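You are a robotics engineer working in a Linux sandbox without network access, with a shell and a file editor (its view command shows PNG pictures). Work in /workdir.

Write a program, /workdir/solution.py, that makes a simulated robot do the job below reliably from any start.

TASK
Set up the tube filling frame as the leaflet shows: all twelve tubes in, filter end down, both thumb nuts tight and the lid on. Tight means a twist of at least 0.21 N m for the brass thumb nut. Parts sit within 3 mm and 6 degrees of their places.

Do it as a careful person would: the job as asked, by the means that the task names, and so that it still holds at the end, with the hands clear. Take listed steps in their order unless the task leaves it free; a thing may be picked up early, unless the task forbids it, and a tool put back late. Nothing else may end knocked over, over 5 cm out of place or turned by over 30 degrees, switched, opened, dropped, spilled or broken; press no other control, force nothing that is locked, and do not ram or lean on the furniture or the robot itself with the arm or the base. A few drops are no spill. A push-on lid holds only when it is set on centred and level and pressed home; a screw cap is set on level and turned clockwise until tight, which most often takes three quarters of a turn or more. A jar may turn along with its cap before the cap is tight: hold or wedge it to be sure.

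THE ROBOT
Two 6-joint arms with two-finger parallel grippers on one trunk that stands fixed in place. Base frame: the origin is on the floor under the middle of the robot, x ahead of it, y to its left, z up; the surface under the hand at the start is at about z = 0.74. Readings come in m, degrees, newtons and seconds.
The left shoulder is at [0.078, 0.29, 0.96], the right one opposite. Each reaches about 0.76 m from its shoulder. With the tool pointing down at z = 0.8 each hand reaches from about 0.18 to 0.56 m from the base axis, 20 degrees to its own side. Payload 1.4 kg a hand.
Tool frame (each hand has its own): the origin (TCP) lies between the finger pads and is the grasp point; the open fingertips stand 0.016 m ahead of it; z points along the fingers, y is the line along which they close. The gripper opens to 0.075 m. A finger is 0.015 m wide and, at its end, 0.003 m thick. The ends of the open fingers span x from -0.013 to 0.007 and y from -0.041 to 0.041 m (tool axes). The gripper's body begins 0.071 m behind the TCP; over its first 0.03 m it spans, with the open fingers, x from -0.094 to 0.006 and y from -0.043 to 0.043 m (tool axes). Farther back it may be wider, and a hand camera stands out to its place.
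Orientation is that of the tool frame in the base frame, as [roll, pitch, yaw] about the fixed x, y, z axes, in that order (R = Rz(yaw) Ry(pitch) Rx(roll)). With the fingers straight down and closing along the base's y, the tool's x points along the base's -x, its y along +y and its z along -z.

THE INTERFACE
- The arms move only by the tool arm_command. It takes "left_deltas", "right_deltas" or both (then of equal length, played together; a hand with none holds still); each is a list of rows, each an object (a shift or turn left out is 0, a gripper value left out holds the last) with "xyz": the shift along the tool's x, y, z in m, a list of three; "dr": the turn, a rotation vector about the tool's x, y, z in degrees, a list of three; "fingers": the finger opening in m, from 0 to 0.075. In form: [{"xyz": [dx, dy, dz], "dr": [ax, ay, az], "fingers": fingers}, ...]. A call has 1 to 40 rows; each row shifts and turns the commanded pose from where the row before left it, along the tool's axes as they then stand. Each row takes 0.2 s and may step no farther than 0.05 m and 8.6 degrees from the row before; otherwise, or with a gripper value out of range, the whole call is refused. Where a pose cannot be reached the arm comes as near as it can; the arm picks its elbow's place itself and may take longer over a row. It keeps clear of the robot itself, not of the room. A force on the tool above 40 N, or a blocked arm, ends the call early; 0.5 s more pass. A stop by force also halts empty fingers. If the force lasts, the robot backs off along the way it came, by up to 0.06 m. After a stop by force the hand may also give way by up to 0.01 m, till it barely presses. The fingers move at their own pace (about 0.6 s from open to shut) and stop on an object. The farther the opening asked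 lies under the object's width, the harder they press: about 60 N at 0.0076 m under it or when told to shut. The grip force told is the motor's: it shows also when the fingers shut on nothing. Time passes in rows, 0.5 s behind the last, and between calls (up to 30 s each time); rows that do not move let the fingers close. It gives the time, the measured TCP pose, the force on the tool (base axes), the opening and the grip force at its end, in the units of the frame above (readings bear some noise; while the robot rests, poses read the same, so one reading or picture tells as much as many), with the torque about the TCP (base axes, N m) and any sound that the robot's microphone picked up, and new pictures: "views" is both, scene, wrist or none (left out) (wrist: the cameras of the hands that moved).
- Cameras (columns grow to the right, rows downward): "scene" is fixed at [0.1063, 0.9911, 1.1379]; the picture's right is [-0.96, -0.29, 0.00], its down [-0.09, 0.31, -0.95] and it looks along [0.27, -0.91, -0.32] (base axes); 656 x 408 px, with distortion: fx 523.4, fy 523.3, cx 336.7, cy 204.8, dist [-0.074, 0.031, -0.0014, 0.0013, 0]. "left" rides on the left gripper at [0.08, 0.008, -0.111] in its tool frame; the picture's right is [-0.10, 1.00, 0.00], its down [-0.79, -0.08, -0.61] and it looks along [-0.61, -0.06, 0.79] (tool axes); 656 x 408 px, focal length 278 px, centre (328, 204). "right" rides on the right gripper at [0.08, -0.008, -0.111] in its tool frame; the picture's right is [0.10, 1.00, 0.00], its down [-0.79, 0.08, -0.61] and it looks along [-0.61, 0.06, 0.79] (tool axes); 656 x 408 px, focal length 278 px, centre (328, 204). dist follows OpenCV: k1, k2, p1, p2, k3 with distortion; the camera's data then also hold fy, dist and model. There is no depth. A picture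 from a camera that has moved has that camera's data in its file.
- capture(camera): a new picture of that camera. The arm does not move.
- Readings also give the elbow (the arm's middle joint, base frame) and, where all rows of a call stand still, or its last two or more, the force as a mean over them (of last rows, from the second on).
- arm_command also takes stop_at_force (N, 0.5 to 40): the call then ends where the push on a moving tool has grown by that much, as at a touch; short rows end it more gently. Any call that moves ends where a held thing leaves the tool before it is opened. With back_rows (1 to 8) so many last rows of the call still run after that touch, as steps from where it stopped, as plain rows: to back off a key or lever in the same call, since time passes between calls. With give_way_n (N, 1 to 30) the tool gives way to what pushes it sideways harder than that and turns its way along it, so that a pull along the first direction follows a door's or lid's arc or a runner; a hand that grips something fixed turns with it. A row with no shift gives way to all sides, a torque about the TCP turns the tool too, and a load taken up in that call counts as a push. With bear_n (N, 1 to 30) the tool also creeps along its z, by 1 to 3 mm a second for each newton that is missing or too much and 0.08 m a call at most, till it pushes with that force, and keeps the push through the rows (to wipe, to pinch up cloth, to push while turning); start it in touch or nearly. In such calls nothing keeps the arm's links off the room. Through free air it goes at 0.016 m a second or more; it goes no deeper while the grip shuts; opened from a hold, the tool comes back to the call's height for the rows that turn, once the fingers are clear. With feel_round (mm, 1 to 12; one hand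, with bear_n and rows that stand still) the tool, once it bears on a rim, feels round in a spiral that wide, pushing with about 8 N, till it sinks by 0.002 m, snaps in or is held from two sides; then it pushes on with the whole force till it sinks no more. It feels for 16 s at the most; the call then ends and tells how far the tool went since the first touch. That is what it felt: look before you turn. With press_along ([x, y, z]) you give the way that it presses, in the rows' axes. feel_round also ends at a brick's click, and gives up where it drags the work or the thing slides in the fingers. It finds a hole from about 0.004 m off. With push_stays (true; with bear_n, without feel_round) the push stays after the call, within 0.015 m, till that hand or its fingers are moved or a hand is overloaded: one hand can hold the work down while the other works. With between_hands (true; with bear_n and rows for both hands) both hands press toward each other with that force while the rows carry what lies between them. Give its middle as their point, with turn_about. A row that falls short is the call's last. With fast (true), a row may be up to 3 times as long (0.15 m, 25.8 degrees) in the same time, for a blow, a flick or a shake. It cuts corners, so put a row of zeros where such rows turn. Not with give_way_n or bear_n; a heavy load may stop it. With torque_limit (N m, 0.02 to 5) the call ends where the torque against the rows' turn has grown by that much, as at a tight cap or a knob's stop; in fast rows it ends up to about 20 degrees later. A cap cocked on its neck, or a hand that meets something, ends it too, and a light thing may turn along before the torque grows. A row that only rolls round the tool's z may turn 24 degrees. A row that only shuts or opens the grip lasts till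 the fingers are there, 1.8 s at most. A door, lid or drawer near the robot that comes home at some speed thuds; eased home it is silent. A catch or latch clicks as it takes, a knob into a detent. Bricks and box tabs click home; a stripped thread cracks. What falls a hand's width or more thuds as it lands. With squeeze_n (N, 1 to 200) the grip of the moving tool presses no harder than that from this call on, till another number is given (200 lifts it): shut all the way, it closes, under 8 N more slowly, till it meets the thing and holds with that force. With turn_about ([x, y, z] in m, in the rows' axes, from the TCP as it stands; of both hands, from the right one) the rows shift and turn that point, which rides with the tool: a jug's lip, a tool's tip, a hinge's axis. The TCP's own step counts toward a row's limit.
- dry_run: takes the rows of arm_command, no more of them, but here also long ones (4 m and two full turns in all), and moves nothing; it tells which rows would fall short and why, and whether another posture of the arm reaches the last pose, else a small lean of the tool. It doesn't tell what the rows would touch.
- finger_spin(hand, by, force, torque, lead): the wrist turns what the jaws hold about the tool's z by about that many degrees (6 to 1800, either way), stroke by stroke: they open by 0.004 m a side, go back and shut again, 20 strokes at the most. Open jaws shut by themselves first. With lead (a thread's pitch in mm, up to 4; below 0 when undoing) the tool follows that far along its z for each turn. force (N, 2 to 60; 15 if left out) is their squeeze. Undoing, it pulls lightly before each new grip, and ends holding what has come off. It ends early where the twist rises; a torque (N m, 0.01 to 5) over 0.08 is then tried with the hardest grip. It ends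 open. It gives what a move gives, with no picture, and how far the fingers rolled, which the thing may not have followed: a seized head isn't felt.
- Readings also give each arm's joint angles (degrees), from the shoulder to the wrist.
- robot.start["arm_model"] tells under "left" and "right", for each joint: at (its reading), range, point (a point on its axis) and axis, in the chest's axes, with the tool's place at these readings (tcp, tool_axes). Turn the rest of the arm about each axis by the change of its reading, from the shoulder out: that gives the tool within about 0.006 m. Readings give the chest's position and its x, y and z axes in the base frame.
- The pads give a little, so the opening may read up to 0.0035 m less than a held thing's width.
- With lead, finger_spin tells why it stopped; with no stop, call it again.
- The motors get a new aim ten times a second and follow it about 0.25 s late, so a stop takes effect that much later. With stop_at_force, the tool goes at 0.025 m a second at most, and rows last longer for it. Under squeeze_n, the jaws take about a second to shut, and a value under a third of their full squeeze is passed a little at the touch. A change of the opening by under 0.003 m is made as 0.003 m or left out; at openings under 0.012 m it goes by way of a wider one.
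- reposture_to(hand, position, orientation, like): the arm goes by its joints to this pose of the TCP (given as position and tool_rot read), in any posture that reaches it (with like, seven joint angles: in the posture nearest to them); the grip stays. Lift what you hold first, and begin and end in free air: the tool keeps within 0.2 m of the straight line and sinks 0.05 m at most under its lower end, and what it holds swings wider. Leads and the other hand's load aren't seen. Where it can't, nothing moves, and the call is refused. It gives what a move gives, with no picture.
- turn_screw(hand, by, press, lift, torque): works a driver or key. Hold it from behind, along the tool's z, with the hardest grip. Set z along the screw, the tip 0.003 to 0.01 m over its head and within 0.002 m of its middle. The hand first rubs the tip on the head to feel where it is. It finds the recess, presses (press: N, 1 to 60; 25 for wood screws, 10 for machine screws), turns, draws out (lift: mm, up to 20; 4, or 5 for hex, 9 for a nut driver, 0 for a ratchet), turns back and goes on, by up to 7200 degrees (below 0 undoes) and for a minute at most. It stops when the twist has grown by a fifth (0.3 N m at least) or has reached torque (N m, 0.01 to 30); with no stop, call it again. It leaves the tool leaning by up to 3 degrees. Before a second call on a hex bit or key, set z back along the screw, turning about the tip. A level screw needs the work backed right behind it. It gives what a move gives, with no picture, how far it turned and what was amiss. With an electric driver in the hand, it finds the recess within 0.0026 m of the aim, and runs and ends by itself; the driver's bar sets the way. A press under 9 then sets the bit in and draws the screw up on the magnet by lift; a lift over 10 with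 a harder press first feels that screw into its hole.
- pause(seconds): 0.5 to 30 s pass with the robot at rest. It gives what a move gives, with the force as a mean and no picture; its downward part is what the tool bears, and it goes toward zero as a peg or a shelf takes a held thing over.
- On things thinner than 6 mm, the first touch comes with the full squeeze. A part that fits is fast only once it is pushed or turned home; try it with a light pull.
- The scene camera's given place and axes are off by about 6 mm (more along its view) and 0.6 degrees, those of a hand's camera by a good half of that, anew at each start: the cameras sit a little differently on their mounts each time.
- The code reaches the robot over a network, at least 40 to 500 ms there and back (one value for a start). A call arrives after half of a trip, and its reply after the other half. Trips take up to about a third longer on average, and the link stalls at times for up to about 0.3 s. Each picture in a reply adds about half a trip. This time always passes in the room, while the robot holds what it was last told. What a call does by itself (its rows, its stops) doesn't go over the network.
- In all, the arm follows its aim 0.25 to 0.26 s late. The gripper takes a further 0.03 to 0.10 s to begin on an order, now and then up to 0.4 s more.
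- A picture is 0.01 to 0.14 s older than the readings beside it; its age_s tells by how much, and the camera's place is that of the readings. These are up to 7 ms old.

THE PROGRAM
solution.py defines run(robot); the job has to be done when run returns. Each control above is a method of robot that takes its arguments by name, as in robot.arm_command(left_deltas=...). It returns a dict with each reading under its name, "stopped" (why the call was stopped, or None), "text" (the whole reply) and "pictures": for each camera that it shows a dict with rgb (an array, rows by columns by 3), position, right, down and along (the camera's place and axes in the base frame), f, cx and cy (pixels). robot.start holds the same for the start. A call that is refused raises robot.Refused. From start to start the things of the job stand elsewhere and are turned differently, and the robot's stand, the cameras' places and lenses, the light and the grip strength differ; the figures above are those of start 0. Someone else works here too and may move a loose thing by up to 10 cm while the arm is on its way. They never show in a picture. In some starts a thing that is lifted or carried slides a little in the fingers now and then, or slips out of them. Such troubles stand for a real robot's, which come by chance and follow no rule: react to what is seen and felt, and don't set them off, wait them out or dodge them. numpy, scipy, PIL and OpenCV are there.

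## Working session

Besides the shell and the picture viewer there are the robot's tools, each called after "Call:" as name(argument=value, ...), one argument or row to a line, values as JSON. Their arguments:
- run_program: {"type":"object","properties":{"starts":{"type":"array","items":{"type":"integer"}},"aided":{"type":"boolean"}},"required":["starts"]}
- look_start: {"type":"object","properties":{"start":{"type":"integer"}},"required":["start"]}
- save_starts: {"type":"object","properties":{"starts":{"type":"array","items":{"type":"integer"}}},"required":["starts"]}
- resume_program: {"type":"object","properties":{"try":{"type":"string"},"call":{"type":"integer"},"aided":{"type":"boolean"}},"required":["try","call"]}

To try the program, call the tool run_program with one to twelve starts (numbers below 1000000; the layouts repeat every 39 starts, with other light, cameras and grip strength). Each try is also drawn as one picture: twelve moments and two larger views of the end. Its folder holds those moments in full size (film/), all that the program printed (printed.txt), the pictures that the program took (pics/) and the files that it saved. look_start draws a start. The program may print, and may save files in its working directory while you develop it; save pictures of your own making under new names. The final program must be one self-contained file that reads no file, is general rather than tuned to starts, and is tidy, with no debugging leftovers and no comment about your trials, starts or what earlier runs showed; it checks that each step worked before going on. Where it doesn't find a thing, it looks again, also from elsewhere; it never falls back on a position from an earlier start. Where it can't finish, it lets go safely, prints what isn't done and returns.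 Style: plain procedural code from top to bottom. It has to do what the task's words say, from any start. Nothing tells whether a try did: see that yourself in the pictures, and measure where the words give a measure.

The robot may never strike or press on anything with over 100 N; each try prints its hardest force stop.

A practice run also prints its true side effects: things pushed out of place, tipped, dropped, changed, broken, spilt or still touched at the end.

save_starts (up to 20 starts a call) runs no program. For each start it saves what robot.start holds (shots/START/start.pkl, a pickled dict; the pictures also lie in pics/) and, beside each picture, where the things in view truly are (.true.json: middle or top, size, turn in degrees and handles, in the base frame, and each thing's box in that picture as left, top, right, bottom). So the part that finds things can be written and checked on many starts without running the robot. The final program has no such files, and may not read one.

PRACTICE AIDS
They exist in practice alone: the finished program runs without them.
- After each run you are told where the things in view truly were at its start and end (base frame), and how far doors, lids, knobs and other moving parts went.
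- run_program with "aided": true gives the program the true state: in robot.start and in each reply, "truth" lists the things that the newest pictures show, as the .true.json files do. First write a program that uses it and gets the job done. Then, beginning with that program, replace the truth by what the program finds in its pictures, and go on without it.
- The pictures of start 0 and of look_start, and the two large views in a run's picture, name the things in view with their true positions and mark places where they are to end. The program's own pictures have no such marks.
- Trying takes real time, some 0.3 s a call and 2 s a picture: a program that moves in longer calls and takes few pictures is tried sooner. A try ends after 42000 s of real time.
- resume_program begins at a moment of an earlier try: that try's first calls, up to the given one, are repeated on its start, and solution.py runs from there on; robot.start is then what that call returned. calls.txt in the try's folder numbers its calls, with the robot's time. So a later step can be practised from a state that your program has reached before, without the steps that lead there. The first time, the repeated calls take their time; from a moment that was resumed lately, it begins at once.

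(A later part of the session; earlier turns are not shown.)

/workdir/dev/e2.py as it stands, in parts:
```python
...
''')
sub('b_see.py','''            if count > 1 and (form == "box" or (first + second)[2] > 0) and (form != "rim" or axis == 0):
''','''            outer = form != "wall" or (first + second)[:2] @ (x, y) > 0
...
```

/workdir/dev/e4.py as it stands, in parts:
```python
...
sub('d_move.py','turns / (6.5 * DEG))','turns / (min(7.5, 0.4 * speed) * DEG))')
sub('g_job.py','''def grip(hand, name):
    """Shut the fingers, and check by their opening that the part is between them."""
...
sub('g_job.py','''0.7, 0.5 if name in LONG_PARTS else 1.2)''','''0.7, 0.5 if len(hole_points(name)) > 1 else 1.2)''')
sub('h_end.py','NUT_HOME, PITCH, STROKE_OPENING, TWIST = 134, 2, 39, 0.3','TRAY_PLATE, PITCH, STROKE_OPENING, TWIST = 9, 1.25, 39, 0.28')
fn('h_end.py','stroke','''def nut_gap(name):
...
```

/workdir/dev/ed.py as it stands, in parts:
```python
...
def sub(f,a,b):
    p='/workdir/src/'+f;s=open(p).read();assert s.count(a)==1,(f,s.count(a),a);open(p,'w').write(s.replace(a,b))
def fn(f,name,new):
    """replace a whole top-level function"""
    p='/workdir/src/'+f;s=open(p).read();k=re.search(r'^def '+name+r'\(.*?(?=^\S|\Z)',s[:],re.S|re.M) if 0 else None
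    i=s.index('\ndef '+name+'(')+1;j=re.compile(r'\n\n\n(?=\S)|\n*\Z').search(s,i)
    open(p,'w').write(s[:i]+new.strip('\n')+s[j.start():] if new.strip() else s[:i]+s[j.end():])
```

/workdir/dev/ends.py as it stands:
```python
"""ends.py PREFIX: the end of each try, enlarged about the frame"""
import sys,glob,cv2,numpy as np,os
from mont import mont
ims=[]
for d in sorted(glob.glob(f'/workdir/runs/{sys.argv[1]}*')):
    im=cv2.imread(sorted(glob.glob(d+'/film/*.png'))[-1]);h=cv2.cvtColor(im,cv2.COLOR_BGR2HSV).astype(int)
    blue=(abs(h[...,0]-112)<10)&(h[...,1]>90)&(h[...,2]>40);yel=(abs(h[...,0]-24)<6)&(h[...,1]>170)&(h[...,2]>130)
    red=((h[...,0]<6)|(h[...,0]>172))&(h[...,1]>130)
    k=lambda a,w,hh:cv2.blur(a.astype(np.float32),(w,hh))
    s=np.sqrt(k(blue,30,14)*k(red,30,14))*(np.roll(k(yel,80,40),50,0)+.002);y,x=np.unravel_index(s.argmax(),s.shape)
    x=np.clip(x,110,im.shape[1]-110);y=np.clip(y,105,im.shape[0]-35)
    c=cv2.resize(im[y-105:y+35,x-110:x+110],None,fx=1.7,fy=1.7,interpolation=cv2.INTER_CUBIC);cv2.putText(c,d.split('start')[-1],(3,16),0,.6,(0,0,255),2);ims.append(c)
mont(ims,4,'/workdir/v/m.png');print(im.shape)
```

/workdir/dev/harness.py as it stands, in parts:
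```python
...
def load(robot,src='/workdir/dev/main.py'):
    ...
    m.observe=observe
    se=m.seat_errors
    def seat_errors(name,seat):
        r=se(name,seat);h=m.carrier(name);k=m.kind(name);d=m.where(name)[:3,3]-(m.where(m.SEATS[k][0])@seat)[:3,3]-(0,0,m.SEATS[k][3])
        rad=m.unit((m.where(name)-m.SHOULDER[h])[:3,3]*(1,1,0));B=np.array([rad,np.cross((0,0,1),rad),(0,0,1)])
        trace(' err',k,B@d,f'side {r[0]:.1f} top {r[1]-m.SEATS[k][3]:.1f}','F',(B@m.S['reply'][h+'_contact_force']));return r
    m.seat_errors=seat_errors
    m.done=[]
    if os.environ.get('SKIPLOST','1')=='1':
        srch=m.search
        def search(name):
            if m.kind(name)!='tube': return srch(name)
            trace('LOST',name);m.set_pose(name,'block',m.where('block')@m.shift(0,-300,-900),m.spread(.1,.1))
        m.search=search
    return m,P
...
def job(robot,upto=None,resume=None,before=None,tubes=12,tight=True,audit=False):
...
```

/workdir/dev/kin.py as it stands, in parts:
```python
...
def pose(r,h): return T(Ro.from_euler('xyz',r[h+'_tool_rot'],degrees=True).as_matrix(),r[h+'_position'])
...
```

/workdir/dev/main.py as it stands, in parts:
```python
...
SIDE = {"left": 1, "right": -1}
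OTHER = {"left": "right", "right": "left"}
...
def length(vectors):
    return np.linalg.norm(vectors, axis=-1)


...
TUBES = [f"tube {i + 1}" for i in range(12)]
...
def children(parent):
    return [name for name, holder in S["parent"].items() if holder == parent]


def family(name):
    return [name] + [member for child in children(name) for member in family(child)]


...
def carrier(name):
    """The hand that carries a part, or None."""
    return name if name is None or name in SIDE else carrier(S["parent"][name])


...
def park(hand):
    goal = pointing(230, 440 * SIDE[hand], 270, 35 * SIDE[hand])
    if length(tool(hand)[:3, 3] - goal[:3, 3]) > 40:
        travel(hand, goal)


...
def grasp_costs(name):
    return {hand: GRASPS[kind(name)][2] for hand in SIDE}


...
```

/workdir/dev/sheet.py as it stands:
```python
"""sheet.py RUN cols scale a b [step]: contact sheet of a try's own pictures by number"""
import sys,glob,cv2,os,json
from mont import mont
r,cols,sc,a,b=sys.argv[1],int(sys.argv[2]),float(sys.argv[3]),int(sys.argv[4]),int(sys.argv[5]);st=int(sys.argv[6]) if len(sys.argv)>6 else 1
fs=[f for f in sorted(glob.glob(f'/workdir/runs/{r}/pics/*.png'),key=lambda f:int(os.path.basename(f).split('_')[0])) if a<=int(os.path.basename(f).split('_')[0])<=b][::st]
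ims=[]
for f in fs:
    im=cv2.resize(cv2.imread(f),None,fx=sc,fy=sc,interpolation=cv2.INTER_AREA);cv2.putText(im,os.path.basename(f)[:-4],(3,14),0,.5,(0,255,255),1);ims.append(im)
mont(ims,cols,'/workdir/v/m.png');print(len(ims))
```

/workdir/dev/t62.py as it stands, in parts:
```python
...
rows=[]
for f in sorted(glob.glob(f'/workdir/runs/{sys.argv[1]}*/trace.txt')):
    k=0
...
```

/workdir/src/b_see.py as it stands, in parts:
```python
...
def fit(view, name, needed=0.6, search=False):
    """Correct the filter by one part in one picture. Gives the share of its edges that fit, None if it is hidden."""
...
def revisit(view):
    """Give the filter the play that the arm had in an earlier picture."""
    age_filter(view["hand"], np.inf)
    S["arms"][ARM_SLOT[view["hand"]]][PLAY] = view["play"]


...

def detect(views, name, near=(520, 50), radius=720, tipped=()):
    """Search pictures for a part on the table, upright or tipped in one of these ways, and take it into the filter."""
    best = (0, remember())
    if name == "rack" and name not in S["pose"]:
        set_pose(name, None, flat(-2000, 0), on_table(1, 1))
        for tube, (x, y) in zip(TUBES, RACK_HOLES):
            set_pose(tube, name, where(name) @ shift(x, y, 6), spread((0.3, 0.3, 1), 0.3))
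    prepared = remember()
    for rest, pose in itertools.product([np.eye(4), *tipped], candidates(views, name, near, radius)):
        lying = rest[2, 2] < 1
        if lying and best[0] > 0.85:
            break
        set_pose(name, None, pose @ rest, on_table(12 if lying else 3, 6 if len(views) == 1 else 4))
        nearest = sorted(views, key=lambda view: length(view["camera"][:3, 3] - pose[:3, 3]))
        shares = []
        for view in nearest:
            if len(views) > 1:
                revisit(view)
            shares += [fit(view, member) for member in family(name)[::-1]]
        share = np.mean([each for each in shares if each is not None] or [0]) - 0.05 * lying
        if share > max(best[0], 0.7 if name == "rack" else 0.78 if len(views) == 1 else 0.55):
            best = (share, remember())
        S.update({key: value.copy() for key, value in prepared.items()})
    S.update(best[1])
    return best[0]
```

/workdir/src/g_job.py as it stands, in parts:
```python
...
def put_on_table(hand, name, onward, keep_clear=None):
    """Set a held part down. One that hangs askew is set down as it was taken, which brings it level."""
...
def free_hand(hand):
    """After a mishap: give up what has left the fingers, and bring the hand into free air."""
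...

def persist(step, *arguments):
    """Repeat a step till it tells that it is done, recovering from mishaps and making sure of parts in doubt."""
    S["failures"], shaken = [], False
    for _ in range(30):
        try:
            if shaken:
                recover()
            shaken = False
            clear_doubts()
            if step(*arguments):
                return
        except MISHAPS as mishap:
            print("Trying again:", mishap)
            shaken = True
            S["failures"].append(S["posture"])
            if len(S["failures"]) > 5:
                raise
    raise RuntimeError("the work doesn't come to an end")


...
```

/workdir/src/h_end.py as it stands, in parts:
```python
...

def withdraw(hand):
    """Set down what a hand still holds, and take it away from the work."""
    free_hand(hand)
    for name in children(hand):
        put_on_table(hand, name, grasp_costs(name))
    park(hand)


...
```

```bash
cd /workdir/dev; export PYTHONPATH=.:$PYTHONPATH; python3 - <<'E'
from ed import *
sub('b_see.py','''        nearest = sorted(views, key=lambda view: length(view["camera"][:3, 3] - pose[:3, 3]))
        shares = []
        for view in nearest:
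            if len(views) > 1:
                revisit(view)
            shares += [fit(view, member) for member in family(name)[::-1]]
        share = np.mean([each for each in shares if each is not None] or [0]) - 0.05 * lying
''','''        share = trial_share(sorted(views, key=lambda view: length(view["camera"][:3, 3] - pose[:3, 3])), name)
        share -= 0.05 * lying
''')
sub('b_see.py','''def detect(views, name,''','''def trial_share(views, name):
    """Fit a part and what it carries to pictures. The rack would also fit a hole aside, but for its last two tubes."""
    shares = {member: [] for member in family(name)[::-1]}
    for view in views:
        if len(views) > 1:
            revisit(view)
        for member, found in shares.items():
            found += [share for share in [fit(view, member)] if share is not None]
    worst = sorted(np.mean(found) for member, found in shares.items() if found and member in TUBES)[:2]
    return min(np.mean(sum(shares.values(), []) or [0]), 0.35 + np.mean(worst) if worst and name == "rack" else 1)


def detect(views, name,''')
sub('g_job.py','''def persist(step, *arguments):''','''def set_down_strays(wanted=()):
    """Set down what the hands hold, other than these parts. Gives whether there was anything."""
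    strays = [name for hand in SIDE for name in children(hand) if name not in wanted]
    for name in strays:
        put_on_table(carrier(name), name, grasp_costs(name))
    return bool(strays)


def persist(step, *arguments):''')
sub('g_job.py','''            if step(*arguments):
                return''','''            if not set_down_strays(arguments) and step(*arguments):
                return''')
fn('h_end.py','withdraw','''
def withdraw(hand):
    """Set down what a hand still holds, and take it away from the work."""
    free_hand(hand)
    set_down_strays(children(OTHER[hand]))
    park(hand)
''')
E
python3 -c "import build"; (python3 t81.py 1,1,1 041_start214 045_start256 040_start204 041_start216 045_start722 043_start527 > /tmp/a.txt &); python3 t81.py .8,1,1.2 041_start214 045_start256 040_start204 041_start216 043_start566 041_start229; sleep 5; cat /tmp/a.txt
```

```text
214 .8,1,1.2 missing [] worst 10 lid
256 .8,1,1.2 missing [] worst 31 rack
204 .8,1,1.2 missing [] worst 2 pad
216 .8,1,1.2 missing [] worst 0 pad
566 .8,1,1.2 missing [] worst 7 pad
229 .8,1,1.2 missing [] worst 1 pad
214 1,1,1 missing [] worst 17 sleeve 2
256 1,1,1 missing [] worst 31 rack
204 1,1,1 missing [] worst 2 pad
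216 1,1,1 missing [] worst 0 tray
722 1,1,1 missing [] worst 6 pad
527 1,1,1 missing [] worst 6 nut 2
```

```bash
cd /workdir; sed -i "s/os.environ.get('SKIPLOST','1')=='1'/os.environ.get('SKIPLOST','0')=='1'/" dev/harness.py; cp solution.py dev/final_046.py; cat > dev/wrapper.py <<'E'
import sys;sys.path.insert(0,'/workdir/dev')
import harness
def run(robot): harness.job(robot)
E
cp dev/wrapper.py solution.py
cd dev; export PYTHONPATH=.:$PYTHONPATH; timeout 200 python3 sim.py 045_start237 | cut -c1-250
```

```text
045_start237 23s 281M 426c stage:rlid stage:lsleeve 1 tow:base192 st2.7 tow:pad120 l:pad(drop29) l:block r:sleeve 1 r:sleeve 2 r:tray r:nut 1 r:nut 2 r40 l31 r:lid
```

Call:
run_program(
  starts=[313,314,315,317,318,320,321,322,323,325,326,345],
)

```text
start 313: the program ran to its end; ended at 1671 s after 767 calls; force stops 0; side effects: none; picture: runs/047_start313/film.png
truly, at the start (base frame, m): filling frame base middle [0.406, 0.12, 0.816], turned -12.0 degrees; red rubber pad middle [0.622, 0.27, 0.744], turned -90.0 degrees; white tube block middle [0.449, 0.402, 0.755], turned -99.0 degrees; cork-tipped tube middle [0.318, 0.404, 0.796], turned -81.0 degrees; cork-tipped tube middle [0.323, 0.372, 0.796], turned -81.0 degrees; cork-tipped tube middle [0.328, 0.34, 0.796], turned -81.0 degrees; cork-tipped tube middle [0.332, 0.309, 0.796], turned -81.0 degrees; cork-tipped tube middle [0.337, 0.277, 0.796], turned -81.0 degrees; cork-tipped tube middle [0.342, 0.246, 0.796], turned -81.0 degrees; cork-tipped tube middle [0.283, 0.398, 0.796], turned -81.0 degrees; cork-tipped tube middle [0.287, 0.367, 0.796], turned -81.0 degrees; cork-tipped tube middle [0.292, 0.335, 0.796], turned -81.0 degrees; cork-tipped tube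 middle [0.297, 0.303, 0.796], turned -81.0 degrees; cork-tipped tube middle [0.302, 0.272, 0.796], turned -81.0 degrees; cork-tipped tube middle [0.306, 0.24, 0.796], turned -81.0 degrees; black sleeve middle [0.427, -0.294, 0.775], turned 18.0 degrees
truly, at the end (base frame, m): filling frame base middle [0.383, 0.068, 0.816], turned 9.0 degrees; red rubber pad middle [0.383, 0.068, 0.76], turned 10.0 degrees; white tube block middle [0.383, 0.068, 0.779], turned -171.0 degrees; cork-tipped tube middle [0.339, 0.075, 0.814], turned -171.0 degrees; cork-tipped tube middle [0.367, 0.08, 0.814], turned -155.0 degrees; cork-tipped tube middle [0.394, 0.084, 0.814], turned -140.0 degrees; cork-tipped tube middle [0.343, 0.047, 0.814], turned -101.0 degrees; cork-tipped tube middle [0.316, 0.042, 0.814], turned -80.0 degrees; cork-tipped tube middle [0.311, 0.07, 0.814], turned -111.0 degrees; cork-tipped tube middle [0.399, 0.056, 0.814], turned -110.0 degrees; cork-tipped tube middle [0.427, 0.061, 0.814], turned -97.0 degrees; cork-tipped tube middle [0.454, 0.066, 0.814], turned -126.0 degrees; cork-tipped tube middle [0.449, 0.093, 0.814], turned -156.0 degrees; cork-tipped tube middle [0.422, 0.089, 0.814], turned -80.0 degrees; cork-tipped tube middle [0.371, 0.052, 0.814], turned -96.0 degrees; black sleeve middle [0.272, 0.049, 0.829], turned 77.0 degrees
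done to ['lid'] 767 calls 1671 s 80 cpu 1 retries 352 MB

start 314: the program ran to its end; ended at 967 s after 382 calls; force stops 0; side effects: hw tube is still touched; picture: runs/047_start314/film.png
truly, at the start (base frame, m): filling frame base middle [0.384, 0.164, 0.816], turned 88.0 degrees; red rubber pad middle [0.585, 0.437, 0.744], turned -89.0 degrees; white tube block middle [0.504, 0.476, 0.755], turned -90.0 degrees; cork-tipped tube middle [0.387, 0.512, 0.796], turned -113.0 degrees; cork-tipped tube middle [0.374, 0.483, 0.796], turned -113.0 degrees; cork-tipped tube middle [0.362, 0.454, 0.796], turned -113.0 degrees; cork-tipped tube middle [0.349, 0.424, 0.796], turned -113.0 degrees; cork-tipped tube middle [0.336, 0.395, 0.796], turned -113.0 degrees; cork-tipped tube middle [0.324, 0.365, 0.796], turned -113.0 degrees; cork-tipped tube middle [0.354, 0.527, 0.796], turned -113.0 degrees; cork-tipped tube middle [0.341, 0.497, 0.796], turned -113.0 degrees; cork-tipped tube middle [0.328, 0.468, 0.796], turned -113.0 degrees; cork-tipped tube middle [0.316, 0.439, 0.796], turned -113.0 degrees; cork-tipped tube middle [0.303, 0.409, 0.796], turned -113.0 degrees; cork-tipped tube middle [0.291, 0.38, 0.796], turned -113.0 degrees; black sleeve middle [0.433, -0.269, 0.775], turned -169.0 degrees
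truly, at the end (base frame, m): filling frame base middle [0.362, 0.132, 0.816], turned 81.0 degrees; red rubber pad middle [0.363, 0.132, 0.76], turned 81.0 degrees; white tube block middle [0.363, 0.132, 0.779], turned 81.0 degrees; cork-tipped tube middle [0.391, 0.516, 0.796], turned -112.0 degrees; cork-tipped tube middle [0.379, 0.486, 0.796], turned -112.0 degrees; cork-tipped tube middle [0.387, 0.2, 0.814], turned -129.0 degrees; cork-tipped tube middle [0.342, 0.093, 0.814], turned -129.0 degrees; cork-tipped tube middle [0.378, 0.144, 0.814], turned -133.0 degrees; cork-tipped tube middle [0.338, 0.065, 0.814], turned -132.0 degrees; cork-tipped tube middle [0.358, 0.529, 0.796], turned -112.0 degrees; cork-tipped tube middle [0.348, 0.119, 0.847], turned 156.0 degrees; cork-tipped tube middle [0.383, 0.172, 0.814], turned 147.0 degrees; cork-tipped tube middle [0.374, 0.116, 0.814], turned 110.0 degrees; cork-tipped tube middle [0.369, 0.089, 0.814], turned -137.0 degrees; cork-tipped tube middle [0.366, 0.061, 0.814], turned -134.0 degrees; black sleeve middle [0.433, -0.269, 0.775], turned -169.0 degrees
FAILED out of reach
done to ['tube 8'] 382 calls 967 s 61 cpu 6 retries 366 MB

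start 315: the program ran to its end; ended at 1791 s after 796 calls; force stops 0; side effects: none; picture: runs/047_start315/film.png
truly, at the start (base frame, m): filling frame base middle [0.531, 0.087, 0.816], turned -93.0 degrees; red rubber pad middle [0.652, 0.332, 0.744], turned 94.0 degrees; white tube block middle [0.503, 0.415, 0.755], turned -79.0 degrees; cork-tipped tube middle [0.366, 0.454, 0.796], turned -85.0 degrees; cork-tipped tube middle [0.368, 0.422, 0.796], turned -85.0 degrees; cork-tipped tube middle [0.371, 0.39, 0.796], turned -85.0 degrees; cork-tipped tube middle [0.374, 0.359, 0.796], turned -85.0 degrees; cork-tipped tube middle [0.377, 0.327, 0.796], turned -85.0 degrees; cork-tipped tube middle [0.38, 0.295, 0.796], turned -85.0 degrees; cork-tipped tube middle [0.33, 0.451, 0.796], turned -85.0 degrees; cork-tipped tube middle [0.333, 0.419, 0.796], turned -85.0 degrees; cork-tipped tube middle [0.335, 0.387, 0.796], turned -85.0 degrees; cork-tipped tube middle [0.338, 0.355, 0.796], turned -85.0 degrees; cork-tipped tube middle [0.341, 0.324, 0.796], turned -85.0 degrees; cork-tipped tube middle [0.344, 0.292, 0.796], turned -85.0 degrees; black sleeve middle [0.441, 0.136, 0.775], turned 148.0 degrees
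truly, at the end (base frame, m): filling frame base middle [0.415, 0.06, 0.816], turned -132.0 degrees; red rubber pad middle [0.415, 0.06, 0.76], turned 48.0 degrees; white tube block middle [0.415, 0.06, 0.779], turned 48.0 degrees; cork-tipped tube middle [0.357, 0.017, 0.814], turned -162.0 degrees; cork-tipped tube middle [0.376, 0.038, 0.814], turned -147.0 degrees; cork-tipped tube middle [0.395, 0.059, 0.814], turned -128.0 degrees; cork-tipped tube middle [0.432, 0.1, 0.814], turned -117.0 degrees; cork-tipped tube middle [0.451, 0.121, 0.814], turned -132.0 degrees; cork-tipped tube middle [0.414, 0.08, 0.814], turned -101.0 degrees; cork-tipped tube middle [0.378, -0.001, 0.814], turned -176.0 degrees; cork-tipped tube middle [0.397, 0.019, 0.814], turned -132.0 degrees; cork-tipped tube middle [0.416, 0.04, 0.814], turned -136.0 degrees; cork-tipped tube middle [0.453, 0.082, 0.814], turned -57.0 degrees; cork-tipped tube middle [0.472, 0.103, 0.814], turned -119.0 degrees; cork-tipped tube middle [0.435, 0.061, 0.814], turned -119.0 degrees; black sleeve middle [0.49, 0.143, 0.829], turned 140.0 degrees
done to ['lid'] 796 calls 1790 s 91 cpu 1 retries 376 MB

start 317: the program ran to its end; ended at 1945 s after 788 calls; force stops 0; side effects: none; picture: runs/047_start317/film.png
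truly, at the start (base frame, m): filling frame base middle [0.531, 0.081, 0.816], turned -166.0 degrees; red rubber pad middle [0.657, 0.51, 0.744], turned 90.0 degrees; white tube block middle [0.504, 0.439, 0.755], turned -101.0 degrees; cork-tipped tube middle [0.398, 0.521, 0.796], turned -97.0 degrees; cork-tipped tube middle [0.394, 0.489, 0.796], turned -97.0 degrees; cork-tipped tube middle [0.39, 0.458, 0.796], turned -97.0 degrees; cork-tipped tube middle [0.386, 0.426, 0.796], turned -97.0 degrees; cork-tipped tube middle [0.382, 0.394, 0.796], turned -97.0 degrees; cork-tipped tube middle [0.378, 0.362, 0.796], turned -97.0 degrees; cork-tipped tube middle [0.362, 0.526, 0.796], turned -97.0 degrees; cork-tipped tube middle [0.358, 0.494, 0.796], turned -97.0 degrees; cork-tipped tube middle [0.354, 0.462, 0.796], turned -97.0 degrees; cork-tipped tube middle [0.35, 0.43, 0.796], turned -97.0 degrees; cork-tipped tube middle [0.346, 0.399, 0.796], turned -97.0 degrees; cork-tipped tube middle [0.342, 0.367, 0.796], turned -97.0 degrees; black sleeve middle [0.429, 0.202, 0.775], turned -142.0 degrees
truly, at the end (base frame, m): filling frame base middle [0.45, 0.088, 0.816], turned -138.0 degrees; red rubber pad middle [0.45, 0.088, 0.76], turned 42.0 degrees; white tube block middle [0.45, 0.087, 0.779], turned 42.0 degrees; cork-tipped tube middle [0.409, 0.069, 0.814], turned -123.0 degrees; cork-tipped tube middle [0.451, 0.107, 0.814], turned -130.0 degrees; cork-tipped tube middle [0.428, 0.049, 0.814], turned -137.0 degrees; cork-tipped tube middle [0.472, 0.126, 0.814], turned -138.0 degrees; cork-tipped tube middle [0.492, 0.145, 0.814], turned -130.0 degrees; cork-tipped tube middle [0.408, 0.029, 0.814], turned -53.0 degrees; cork-tipped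 tube middle [0.449, 0.068, 0.814], turned -78.0 degrees; cork-tipped tube middle [0.47, 0.086, 0.814], turned -62.0 degrees; cork-tipped tube middle [0.49, 0.105, 0.814], turned -137.0 degrees; cork-tipped tube middle [0.511, 0.124, 0.814], turned -108.0 degrees; black sleeve middle [0.533, 0.163, 0.829], turned -173.0 degrees; black sleeve middle [0.367, 0.012, 0.829], turned 23.0 degrees; funnel tray middle [0.45, 0.088, 0.877], turned -138.0 degrees
done to ['lid'] 788 calls 1945 s 81 cpu 0 retries 325 MB

start 318: the program ran to its end; ended at 2337 s after 924 calls; force stops 0; side effects: none; picture: runs/047_start318/film.png
truly, at the start (base frame, m): filling frame base middle [0.486, -0.165, 0.816], turned -90.0 degrees; red rubber pad middle [0.608, 0.31, 0.744], turned -93.0 degrees; white tube block middle [0.521, 0.265, 0.755], turned -87.0 degrees; cork-tipped tube middle [0.376, 0.298, 0.796], turned -84.0 degrees; cork-tipped tube middle [0.379, 0.267, 0.796], turned -84.0 degrees; cork-tipped tube middle [0.383, 0.235, 0.796], turned -84.0 degrees; cork-tipped tube middle [0.386, 0.203, 0.796], turned -84.0 degrees; cork-tipped tube middle [0.39, 0.171, 0.796], turned -84.0 degrees; cork-tipped tube middle [0.393, 0.139, 0.796], turned -84.0 degrees; cork-tipped tube middle [0.34, 0.294, 0.796], turned -84.0 degrees; cork-tipped tube middle [0.344, 0.263, 0.796], turned -84.0 degrees; cork-tipped tube middle [0.347, 0.231, 0.796], turned -84.0 degrees; cork-tipped tube middle [0.351, 0.199, 0.796], turned -84.0 degrees; cork-tipped tube middle [0.354, 0.167, 0.796], turned -84.0 degrees; cork-tipped tube middle [0.358, 0.135, 0.796], turned -84.0 degrees; black sleeve middle [0.371, -0.453, 0.775], turned -99.0 degrees
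truly, at the end (base frame, m): filling frame base middle [0.399, -0.094, 0.816], turned -65.0 degrees; red rubber pad middle [0.399, -0.095, 0.76], turned -65.0 degrees; white tube block middle [0.399, -0.095, 0.779], turned -65.0 degrees; cork-tipped tube middle [0.417, -0.102, 0.814], turned -140.0 degrees; cork-tipped tube middle [0.405, -0.076, 0.814], turned -140.0 degrees; cork-tipped tube middle [0.38, -0.088, 0.814], turned -156.0 degrees; cork-tipped tube middle [0.368, -0.062, 0.814], turned -155.0 degrees; cork-tipped tube middle [0.382, -0.025, 0.814], turned -142.0 degrees; cork-tipped tube middle [0.356, -0.037, 0.814], turned -125.0 degrees; cork-tipped tube middle [0.44, -0.152, 0.814], turned -125.0 degrees; cork-tipped tube middle [0.415, -0.165, 0.814], turned -141.0 degrees; cork-tipped tube middle [0.403, -0.139, 0.814], turned -141.0 degrees; cork-tipped tube middle [0.392, -0.114, 0.814], turned -141.0 degrees; cork-tipped tube middle [0.394, -0.051, 0.814], turned -140.0 degrees; black sleeve middle [0.352, 0.007, 0.829], turned -43.0 degrees; black sleeve middle [0.445, -0.197, 0.829], turned 69.0 degrees
done to ['lid'] 924 calls 2337 s 112 cpu 3 retries 365 MB

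start 320: the program ran to its end; ended at 1663 s after 756 calls; force stops 0; side effects: none; picture: runs/047_start320/film.png
truly, at the start (base frame, m): filling frame base middle [0.533, -0.073, 0.816], turned 169.0 degrees; red rubber pad middle [0.642, 0.139, 0.744], turned 100.0 degrees; white tube block middle [0.498, 0.454, 0.755], turned -101.0 degrees; cork-tipped tube middle [0.408, 0.265, 0.796], turned -90.0 degrees; cork-tipped tube middle [0.408, 0.233, 0.796], turned -90.0 degrees; cork-tipped tube middle [0.408, 0.201, 0.796], turned -90.0 degrees; cork-tipped tube middle [0.408, 0.169, 0.796], turned -90.0 degrees; cork-tipped tube middle [0.408, 0.137, 0.796], turned -90.0 degrees; cork-tipped tube middle [0.408, 0.105, 0.796], turned -90.0 degrees; cork-tipped tube middle [0.372, 0.265, 0.796], turned -90.0 degrees; cork-tipped tube middle [0.372, 0.233, 0.796], turned -90.0 degrees; cork-tipped tube middle [0.372, 0.201, 0.796], turned -90.0 degrees; cork-tipped tube middle [0.372, 0.169, 0.796], turned -90.0 degrees; cork-tipped tube middle [0.372, 0.137, 0.796], turned -90.0 degrees; cork-tipped tube middle [0.372, 0.105, 0.796], turned -90.0 degrees; black sleeve middle [0.463, -0.213, 0.775], turned 173.0 degrees
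truly, at the end (base frame, m): filling frame base middle [0.402, -0.02, 0.816], turned -153.0 degrees; red rubber pad middle [0.402, -0.02, 0.76], turned -152.0 degrees; white tube block middle [0.402, -0.02, 0.779], turned 28.0 degrees; cork-tipped tube middle [0.396, -0.038, 0.814], turned -137.0 degrees; cork-tipped tube middle [0.433, 0.012, 0.814], turned -138.0 degrees; cork-tipped tube middle [0.346, -0.065, 0.814], turned -152.0 degrees; cork-tipped tube middle [0.383, -0.013, 0.814], turned -138.0 degrees; cork-tipped tube middle [0.358, -0.027, 0.814], turned -151.0 degrees; cork-tipped tube middle [0.333, -0.04, 0.814], turned -137.0 degrees; cork-tipped tube middle [0.471, 0.0, 0.814], turned -122.0 degrees; cork-tipped tube middle [0.446, -0.013, 0.814], turned -78.0 degrees; cork-tipped tube middle [0.421, -0.026, 0.814], turned -123.0 degrees; cork-tipped tube middle [0.457, 0.025, 0.814], turned -152.0 degrees; cork-tipped tube middle [0.371, -0.052, 0.814], turned -138.0 degrees; cork-tipped tube middle [0.408, -0.001, 0.814], turned -108.0 degrees; black sleeve middle [0.303, -0.072, 0.829], turned -155.0 degrees
done to ['lid'] 756 calls 1663 s 81 cpu 0 retries 366 MB

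start 321: the program ran to its end; ended at 1829 s after 732 calls; force stops 0; side effects: none; picture: runs/047_start321/film.png
truly, at the start (base frame, m): filling frame base middle [0.5, 0.003, 0.816], turned -100.0 degrees; red rubber pad middle [0.587, 0.328, 0.744], turned -82.0 degrees; white tube block middle [0.447, 0.29, 0.755], turned -84.0 degrees; cork-tipped tube middle [0.308, 0.383, 0.796], turned -84.0 degrees; cork-tipped tube middle [0.311, 0.351, 0.796], turned -84.0 degrees; cork-tipped tube middle [0.314, 0.319, 0.796], turned -84.0 degrees; cork-tipped tube middle [0.317, 0.287, 0.796], turned -84.0 degrees; cork-tipped tube middle [0.32, 0.255, 0.796], turned -84.0 degrees; cork-tipped tube middle [0.323, 0.223, 0.796], turned -84.0 degrees; cork-tipped tube middle [0.272, 0.379, 0.796], turned -84.0 degrees; cork-tipped tube middle [0.275, 0.347, 0.796], turned -84.0 degrees; cork-tipped tube middle [0.278, 0.316, 0.796], turned -84.0 degrees; cork-tipped tube middle [0.281, 0.284, 0.796], turned -84.0 degrees; cork-tipped tube middle [0.284, 0.252, 0.796], turned -84.0 degrees; cork-tipped tube middle [0.287, 0.22, 0.796], turned -84.0 degrees; black sleeve middle [0.296, -0.202, 0.775], turned 42.0 degrees
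truly, at the end (base frame, m): filling frame base middle [0.376, -0.013, 0.816], turned -145.0 degrees; red rubber pad middle [0.376, -0.013, 0.76], turned 36.0 degrees; white tube block middle [0.376, -0.013, 0.779], turned -145.0 degrees; cork-tipped tube middle [0.357, -0.01, 0.814], turned -159.0 degrees; cork-tipped tube middle [0.402, 0.022, 0.814], turned -130.0 degrees; cork-tipped tube middle [0.425, 0.039, 0.814], turned -145.0 degrees; cork-tipped tube middle [0.379, 0.006, 0.814], turned -130.0 degrees; cork-tipped tube middle [0.334, -0.026, 0.814], turned -159.0 degrees; cork-tipped tube middle [0.311, -0.042, 0.814], turned -115.0 degrees; cork-tipped tube middle [0.373, -0.032, 0.814], turned 156.0 degrees; cork-tipped tube middle [0.419, 0.0, 0.814], turned -55.0 degrees; cork-tipped tube middle [0.441, 0.016, 0.814], turned -45.0 degrees; cork-tipped tube middle [0.396, -0.017, 0.814], turned -145.0 degrees; cork-tipped tube middle [0.35, -0.049, 0.814], turned 154.0 degrees; cork-tipped tube middle [0.327, -0.065, 0.814], turned -175.0 degrees; black sleeve middle [0.467, 0.052, 0.829], turned 74.0 degrees
done to ['lid'] 732 calls 1829 s 82 cpu 0 retries 296 MB

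start 322: the program ran to its end; ended at 1765 s after 855 calls; force stops 0; side effects: none; picture: runs/047_start322/film.png
truly, at the start (base frame, m): filling frame base middle [0.515, -0.004, 0.816], turned -87.0 degrees; red rubber pad middle [0.656, 0.322, 0.744], turned 101.0 degrees; white tube block middle [0.479, 0.307, 0.755], turned -91.0 degrees; cork-tipped tube middle [0.351, 0.28, 0.796], turned -91.0 degrees; cork-tipped tube middle [0.35, 0.248, 0.796], turned -91.0 degrees; cork-tipped tube middle [0.35, 0.216, 0.796], turned -91.0 degrees; cork-tipped tube middle [0.349, 0.184, 0.796], turned -91.0 degrees; cork-tipped tube middle [0.348, 0.152, 0.796], turned -91.0 degrees; cork-tipped tube middle [0.348, 0.12, 0.796], turned -91.0 degrees; cork-tipped tube middle [0.315, 0.281, 0.796], turned -91.0 degrees; cork-tipped tube middle [0.314, 0.249, 0.796], turned -91.0 degrees; cork-tipped tube middle [0.314, 0.217, 0.796], turned -91.0 degrees; cork-tipped tube middle [0.313, 0.185, 0.796], turned -91.0 degrees; cork-tipped tube middle [0.312, 0.153, 0.796], turned -91.0 degrees; cork-tipped tube middle [0.312, 0.121, 0.796], turned -91.0 degrees; black sleeve middle [0.436, -0.061, 0.775], turned -76.0 degrees
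truly, at the end (base frame, m): filling frame base middle [0.418, -0.019, 0.816], turned -124.0 degrees; red rubber pad middle [0.418, -0.018, 0.76], turned 56.0 degrees; white tube block middle [0.418, -0.019, 0.779], turned -124.0 degrees; cork-tipped tube middle [0.367, -0.069, 0.814], turned -124.0 degrees; cork-tipped tube middle [0.383, -0.046, 0.814], turned -139.0 degrees; cork-tipped tube middle [0.414, 0.001, 0.814], turned -133.0 degrees; cork-tipped tube middle [0.43, 0.024, 0.814], turned -125.0 degrees; cork-tipped tube middle [0.445, 0.047, 0.814], turned -94.0 degrees; cork-tipped tube middle [0.39, -0.084, 0.814], turned -139.0 degrees; cork-tipped tube middle [0.406, -0.061, 0.814], turned -139.0 degrees; cork-tipped tube middle [0.422, -0.038, 0.814], turned -139.0 degrees; cork-tipped tube middle [0.437, -0.015, 0.814], turned -126.0 degrees; cork-tipped tube middle [0.469, 0.032, 0.814], turned -124.0 degrees; cork-tipped tube middle [0.399, -0.023, 0.814], turned -124.0 degrees; black sleeve middle [0.355, -0.112, 0.829], turned -66.0 degrees; black sleeve middle [0.48, 0.075, 0.829], turned -151.0 degrees
done to ['lid'] 855 calls 1765 s 92 cpu 0 retries 369 MB

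start 323: the program ran to its end; ended at 1931 s after 786 calls; force stops 0; side effects: none; picture: runs/047_start323/film.png
truly, at the start (base frame, m): filling frame base middle [0.521, 0.052, 0.816], turned -173.0 degrees; red rubber pad middle [0.61, 0.256, 0.744], turned -68.0 degrees; white tube block middle [0.486, 0.369, 0.755], turned -90.0 degrees; cork-tipped tube middle [0.403, 0.434, 0.796], turned -93.0 degrees; cork-tipped tube middle [0.402, 0.402, 0.796], turned -93.0 degrees; cork-tipped tube middle [0.4, 0.37, 0.796], turned -93.0 degrees; cork-tipped tube middle [0.398, 0.338, 0.796], turned -93.0 degrees; cork-tipped tube middle [0.396, 0.306, 0.796], turned -93.0 degrees; cork-tipped tube middle [0.395, 0.274, 0.796], turned -93.0 degrees; cork-tipped tube middle [0.367, 0.436, 0.796], turned -93.0 degrees; cork-tipped tube middle [0.366, 0.404, 0.796], turned -93.0 degrees; cork-tipped tube middle [0.364, 0.372, 0.796], turned -93.0 degrees; cork-tipped tube middle [0.362, 0.34, 0.796], turned -93.0 degrees; cork-tipped tube middle [0.361, 0.308, 0.796], turned -93.0 degrees; cork-tipped tube middle [0.359, 0.276, 0.796], turned -93.0 degrees; black sleeve middle [0.382, -0.231, 0.775], turned 75.0 degrees
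truly, at the end (base frame, m): filling frame base middle [0.408, 0.074, 0.816], turned -138.0 degrees; red rubber pad middle [0.408, 0.074, 0.76], turned -138.0 degrees; white tube block middle [0.408, 0.074, 0.779], turned 42.0 degrees; cork-tipped tube middle [0.347, 0.038, 0.814], turned -153.0 degrees; cork-tipped tube middle [0.368, 0.056, 0.814], turned -153.0 degrees; cork-tipped tube middle [0.388, 0.075, 0.814], turned -139.0 degrees; cork-tipped tube middle [0.41, 0.094, 0.814], turned -123.0 degrees; cork-tipped tube middle [0.366, 0.017, 0.814], turned -154.0 degrees; cork-tipped tube middle [0.43, 0.112, 0.814], turned -139.0 degrees; cork-tipped tube middle [0.387, 0.036, 0.814], turned -138.0 degrees; cork-tipped tube middle [0.407, 0.054, 0.814], turned -124.0 degrees; cork-tipped tube middle [0.451, 0.131, 0.814], turned -146.0 degrees; cork-tipped tube middle [0.449, 0.091, 0.814], turned -68.0 degrees; cork-tipped tube middle [0.47, 0.11, 0.814], turned -109.0 degrees; black sleeve middle [0.324, -0.001, 0.829], turned 107.0 degrees; black sleeve middle [0.492, 0.148, 0.829], turned -130.0 degrees
done to ['lid'] 786 calls 1931 s 85 cpu 1 retries 369 MB

start 325: the program ran to its end; ended at 1878 s after 774 calls; force stops 0; side effects: none; picture: runs/047_start325/film.png
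truly, at the start (base frame, m): filling frame base middle [0.471, 0.208, 0.816], turned 11.0 degrees; red rubber pad middle [0.638, 0.475, 0.744], turned -92.0 degrees; white tube block middle [0.496, 0.498, 0.755], turned -98.0 degrees; cork-tipped tube middle [0.369, 0.531, 0.796], turned -75.0 degrees; cork-tipped tube middle [0.377, 0.5, 0.796], turned -75.0 degrees; cork-tipped tube middle [0.385, 0.469, 0.796], turned -75.0 degrees; cork-tipped tube middle [0.393, 0.438, 0.796], turned -75.0 degrees; cork-tipped tube middle [0.401, 0.407, 0.796], turned -75.0 degrees; cork-tipped tube middle [0.41, 0.376, 0.796], turned -75.0 degrees; cork-tipped tube middle [0.334, 0.522, 0.796], turned -75.0 degrees; cork-tipped tube middle [0.342, 0.491, 0.796], turned -75.0 degrees; cork-tipped tube middle [0.35, 0.46, 0.796], turned -75.0 degrees; cork-tipped tube middle [0.358, 0.429, 0.796], turned -75.0 degrees; cork-tipped tube middle [0.367, 0.398, 0.796], turned -75.0 degrees; cork-tipped tube middle [0.375, 0.367, 0.796], turned -75.0 degrees; black sleeve middle [0.674, 0.072, 0.775], turned 93.0 degrees
truly, at the end (base frame, m): filling frame base middle [0.425, 0.237, 0.816], turned 0.0 degrees; red rubber pad middle [0.425, 0.236, 0.76], turned 180.0 degrees; white tube block middle [0.425, 0.236, 0.779], turned -180.0 degrees; cork-tipped tube middle [0.355, 0.25, 0.814], turned -115.0 degrees; cork-tipped tube middle [0.355, 0.222, 0.814], turned -120.0 degrees; cork-tipped tube middle [0.383, 0.25, 0.814], turned -105.0 degrees; cork-tipped tube middle [0.382, 0.222, 0.814], turned -109.0 degrees; cork-tipped tube middle [0.41, 0.222, 0.814], turned -111.0 degrees; cork-tipped tube middle [0.411, 0.25, 0.814], turned -75.0 degrees; cork-tipped tube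 middle [0.438, 0.25, 0.814], turned -105.0 degrees; cork-tipped tube middle [0.438, 0.222, 0.814], turned -105.0 degrees; cork-tipped tube middle [0.466, 0.25, 0.814], turned -90.0 degrees; cork-tipped tube middle [0.466, 0.223, 0.814], turned -106.0 degrees; cork-tipped tube middle [0.494, 0.25, 0.814], turned -90.0 degrees; cork-tipped tube middle [0.495, 0.223, 0.814], turned -100.0 degrees; black sleeve middle [0.537, 0.236, 0.829], turned 108.0 degrees
done to ['lid'] 774 calls 1877 s 86 cpu 1 retries 366 MB

start 326: the program ran to its end; ended at 1883 s after 899 calls; force stops 0; side effects: none; picture: runs/047_start326/film.png
truly, at the start (base frame, m): filling frame base middle [0.59, 0.1, 0.816], turned -105.0 degrees; red rubber pad middle [0.779, 0.487, 0.744], turned 137.0 degrees; white tube block middle [0.593, 0.438, 0.755], turned -84.0 degrees; cork-tipped tube middle [0.47, 0.469, 0.796], turned -79.0 degrees; cork-tipped tube middle [0.477, 0.438, 0.796], turned -79.0 degrees; cork-tipped tube middle [0.483, 0.406, 0.796], turned -79.0 degrees; cork-tipped tube middle [0.489, 0.375, 0.796], turned -79.0 degrees; cork-tipped tube middle [0.495, 0.344, 0.796], turned -79.0 degrees; cork-tipped tube middle [0.502, 0.312, 0.796], turned -79.0 degrees; cork-tipped tube middle [0.435, 0.462, 0.796], turned -79.0 degrees; cork-tipped tube middle [0.441, 0.431, 0.796], turned -79.0 degrees; cork-tipped tube middle [0.448, 0.399, 0.796], turned -79.0 degrees; cork-tipped tube middle [0.454, 0.368, 0.796], turned -79.0 degrees; cork-tipped tube middle [0.46, 0.337, 0.796], turned -79.0 degrees; cork-tipped tube middle [0.466, 0.305, 0.796], turned -79.0 degrees; black sleeve middle [0.507, -0.151, 0.775], turned -138.0 degrees
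truly, at the end (base frame, m): filling frame base middle [0.464, 0.059, 0.816], turned -114.0 degrees; red rubber pad middle [0.464, 0.059, 0.76], turned 66.0 degrees; white tube block middle [0.463, 0.059, 0.779], turned 66.0 degrees; cork-tipped tube middle [0.48, 0.128, 0.814], turned -129.0 degrees; cork-tipped tube middle [0.457, 0.078, 0.814], turned -115.0 degrees; cork-tipped tube middle [0.433, 0.027, 0.814], turned -129.0 degrees; cork-tipped tube middle [0.422, 0.001, 0.814], turned -135.0 degrees; cork-tipped tube middle [0.445, 0.052, 0.814], turned -116.0 degrees; cork-tipped tube middle [0.468, 0.103, 0.814], turned -84.0 degrees; cork-tipped tube middle [0.505, 0.117, 0.814], turned -114.0 degrees; cork-tipped tube middle [0.482, 0.067, 0.814], turned -115.0 degrees; cork-tipped tube middle [0.459, 0.015, 0.814], turned -139.0 degrees; cork-tipped tube middle [0.447, -0.01, 0.814], turned -128.0 degrees; cork-tipped tube middle [0.47, 0.041, 0.814], turned -54.0 degrees; cork-tipped tube middle [0.494, 0.091, 0.814], turned -70.0 degrees; black sleeve middle [0.418, -0.043, 0.829], turned -121.0 degrees
done to ['lid'] 899 calls 1883 s 95 cpu 1 retries 350 MB

start 345: the program ran to its end; ended at 1794 s after 835 calls; force stops 0; side effects: none; picture: runs/047_start345/film.png
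truly, at the start (base frame, m): filling frame base middle [0.579, 0.064, 0.816], turned -57.0 degrees; red rubber pad middle [0.707, 0.434, 0.744], turned 97.0 degrees; white tube block middle [0.548, 0.442, 0.755], turned 70.0 degrees; cork-tipped tube middle [0.378, 0.432, 0.796], turned -71.0 degrees; cork-tipped tube middle [0.388, 0.402, 0.796], turned -71.0 degrees; cork-tipped tube middle [0.399, 0.371, 0.796], turned -71.0 degrees; cork-tipped tube middle [0.409, 0.341, 0.796], turned -71.0 degrees; cork-tipped tube middle [0.42, 0.311, 0.796], turned -71.0 degrees; cork-tipped tube middle [0.43, 0.281, 0.796], turned -71.0 degrees; cork-tipped tube middle [0.344, 0.42, 0.796], turned -71.0 degrees; cork-tipped tube middle [0.354, 0.39, 0.796], turned -71.0 degrees; cork-tipped tube middle [0.365, 0.359, 0.796], turned -71.0 degrees; cork-tipped tube middle [0.375, 0.329, 0.796], turned -71.0 degrees; cork-tipped tube middle [0.386, 0.299, 0.796], turned -71.0 degrees; cork-tipped tube middle [0.396, 0.269, 0.796], turned -71.0 degrees; black sleeve middle [0.652, -0.126, 0.775], turned 71.0 degrees
truly, at the end (base frame, m): filling frame base middle [0.425, 0.093, 0.816], turned 22.0 degrees; red rubber pad middle [0.426, 0.093, 0.76], turned 22.0 degrees; white tube block middle [0.426, 0.092, 0.779], turned 22.0 degrees; cork-tipped tube middle [0.391, 0.064, 0.814], turned -96.0 degrees; cork-tipped tube middle [0.433, 0.111, 0.814], turned -128.0 degrees; cork-tipped tube middle [0.407, 0.1, 0.814], turned -159.0 degrees; cork-tipped tube middle [0.366, 0.054, 0.814], turned -91.0 degrees; cork-tipped tube middle [0.382, 0.09, 0.814], turned -158.0 degrees; cork-tipped tube middle [0.355, 0.08, 0.814], turned -128.0 degrees; cork-tipped tube middle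 [0.469, 0.095, 0.814], turned -94.0 degrees; cork-tipped tube middle [0.496, 0.105, 0.814], turned -113.0 degrees; cork-tipped tube middle [0.485, 0.132, 0.814], turned -144.0 degrees; cork-tipped tube middle [0.443, 0.085, 0.814], turned -87.0 degrees; cork-tipped tube middle [0.459, 0.121, 0.814], turned -128.0 degrees; cork-tipped tube middle [0.418, 0.074, 0.814], turned -94.0 degrees; black sleeve middle [0.529, 0.134, 0.829], turned 84.0 degrees
done to ['lid'] 835 calls 1794 s 87 cpu 0 retries 366 MB
```

```bash
cd /workdir; grep -H "RAISE" runs/047*/trace.txt | sed 's#runs/047_start##;s#/trace.txt##' | tr -s ' ' | cut -c1-130; tail -62 runs/047_start314/trace.txt | cut -c1-200
```

```text
313:c59 p21 t164 RAISE stopped in row 7 (left hand): the held thing left the tool; the comman
314:c338 p134 t878 RAISE out of reach
314:c347 p136 t893 RAISE out of reach
314:c355 p138 t908 RAISE out of reach
314:c363 p140 t926 RAISE out of reach
314:c374 p142 t948 RAISE out of reach
314:c382 p144 t967 RAISE out of reach
315:c587 p223 t1156 RAISE the nut doesn't sit in the hand as it should
318:c231 p78 t617 RAISE the fingers met 0 mm instead of the tube
318:c248 p92 t677 RAISE the tube is nowhere to be seen
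318:c892 p297 t2254 RAISE stopped in row 8 (right hand): the held thing left the tool; the comma
323:c531 p192 t1180 RAISE the fingers met 0 mm instead of the nut
325:c472 p196 t1028 RAISE stopped in row 6 (left hand): the force on the tool changed by as much
326:c62 p23 t172 RAISE stopped in row 4 (left hand): the arm was blocked; the commanded pose 
c316 p129 t823     err tube [ 0.3  0.2 -8.6] side 0.4 top -8.6 F [-1.2 -0.8  1.7]
c317 p129 t826    let_go left tube 7 block <384,197,24> #6
c319 p130 t830      see l 16 bad:  
c319 p130 t830  persist advance tube 10
c319 p130 t830   pick left tube 10 (<0,2,89>,<0,2,89>)
c321 p131 t837     see l 19 bad:  
c327 p131 t848    grip left tube 10
c328 p131 t851     = None open 7.0 grip 47.1 F [0.0, -0.3, 3.7] T [-0.03, 0.06, 0.0]
c330 p132 t856     see l 22 bad:   held tube 10 ok [341.5 496.8 137.2]
c330 p132 t856   put_in_frame left tube 10
c331 p133 t863     see l 17 bad:   held tube 10 ok [340.1 120.1 149. ]
c332 p133 t866    thread left tube 10 <14,-14,0>
c336 p134 t870      see l 18 bad:   held tube 10 ok [345.2 116.7  57.6]
c336 p134 t870     watch_over left tube 10 <14,-14,0>
c337 p134 t876        ! right hand out of reach, approached as far as the arm can: row 21 (row 21: joint 4 at its end (1 is at the shoulder); short by 0.011 m and 2.0 degrees)
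c338 p134 t878      RAISE out of reach
c338 p134 t878   PRINT Trying again: out of reach
c338 p134 t878   recover
c340 p134 t882   put_in_frame left tube 10
c341 p135 t883     see l 17 bad:   held tube 10 ok [342.4 118.5 150.1]
c342 p135 t887    thread left tube 10 <14,-14,0>
c345 p136 t890      see l 18 bad:   held tube 10 ok [345.6 117.8  57.6]
c345 p136 t890     watch_over left tube 10 <14,-14,0>
c346 p136 t892        ! right hand out of reach, approached as far as the arm can: row 3 (row 3: joint 4 at its end (1 is at the shoulder); short by 0.013 m and 4.0 degrees)
c347 p136 t893      RAISE out of reach
c347 p136 t893   PRINT Trying again: out of reach
c347 p136 t893   recover
c349 p136 t898   put_in_frame left tube 10
c350 p137 t900     see l 18 bad:   held tube 10 ok [344.4 117.8 149.7]
c351 p137 t904    thread left tube 10 <14,-14,0>
c353 p138 t905      see l 16 bad:   held tube 10 ok [344.6 116.8  57.3]
c353 p138 t905     watch_over left tube 10 <14,-14,0>
c354 p138 t907        ! right hand out of reach, approached as far as the arm can: row 1 (row 1: joint 4 at its end (1 is at the shoulder); short by 0.005 m and 1.0 degrees)
c355 p138 t908      RAISE out of reach
c355 p138 t908   PRINT Trying again: out of reach
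c355 p138 t908   recover
c357 p138 t913   put_in_frame left tube 10
c358 p139 t918     see l 14 bad:   held tube 10 ok [342.6 119.2 151.2]
c359 p139 t921    thread left tube 10 <14,-14,0>
c361 p140 t922      see l 13 bad:   held tube 10 ok [344.4 116.7  57.5]
c361 p140 t922     watch_over left tube 10 <14,-14,0>
c362 p140 t925        ! right hand out of reach, approached as far as the arm can: row 1 (row 1: joint 4 at its end (1 is at the shoulder); short by 0.006 m and 1.0 degrees)
c363 p140 t926      RAISE out of reach
c363 p140 t926   PRINT Trying again: out of reach
c363 p140 t926   recover
c365 p140 t930   put_in_frame left tube 10
c366 p141 t936     see l 17 bad:   held tube 10 ok [343.1 119.2 148.1]
c367 p141 t940    thread left tube 10 <14,-14,0>
c372 p142 t945      see l 15 bad: pad t8  held tube 10 ok [345.1 117.3  57. ]
c372 p142 t945     watch_over left tube 10 <14,-14,0>
c373 p142 t947        ! right hand out of reach, approached as far as the arm can: row 1 (row 1: joint 4 at its end (1 is at the shoulder); short by 0.008 m and 2.0 degrees)
c374 p142 t948      RAISE out of reach
c374 p142 t948   PRINT Trying again: out of reach
c374 p142 t948   recover
c376 p142 t952   put_in_frame left tube 10
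c377 p143 t959     see l 14 bad:   held tube 10 ok [342.5 119.7 150.4]
c378 p143 t962    thread left tube 10 <14,-14,0>
c380 p144 t964      see l 15 bad:   held tube 10 ok [345.  116.9  56.8]
c380 p144 t964     watch_over left tube 10 <14,-14,0>
c381 p144 t966        ! right hand out of reach, approached as far as the arm can: row 1 (row 1: joint 4 at its end (1 is at the shoulder); short by 0.007 m and 2.0 degrees)
c382 p144 t967      RAISE out of reach
c382 p144 t967   PRINT Trying again: out of reach
```

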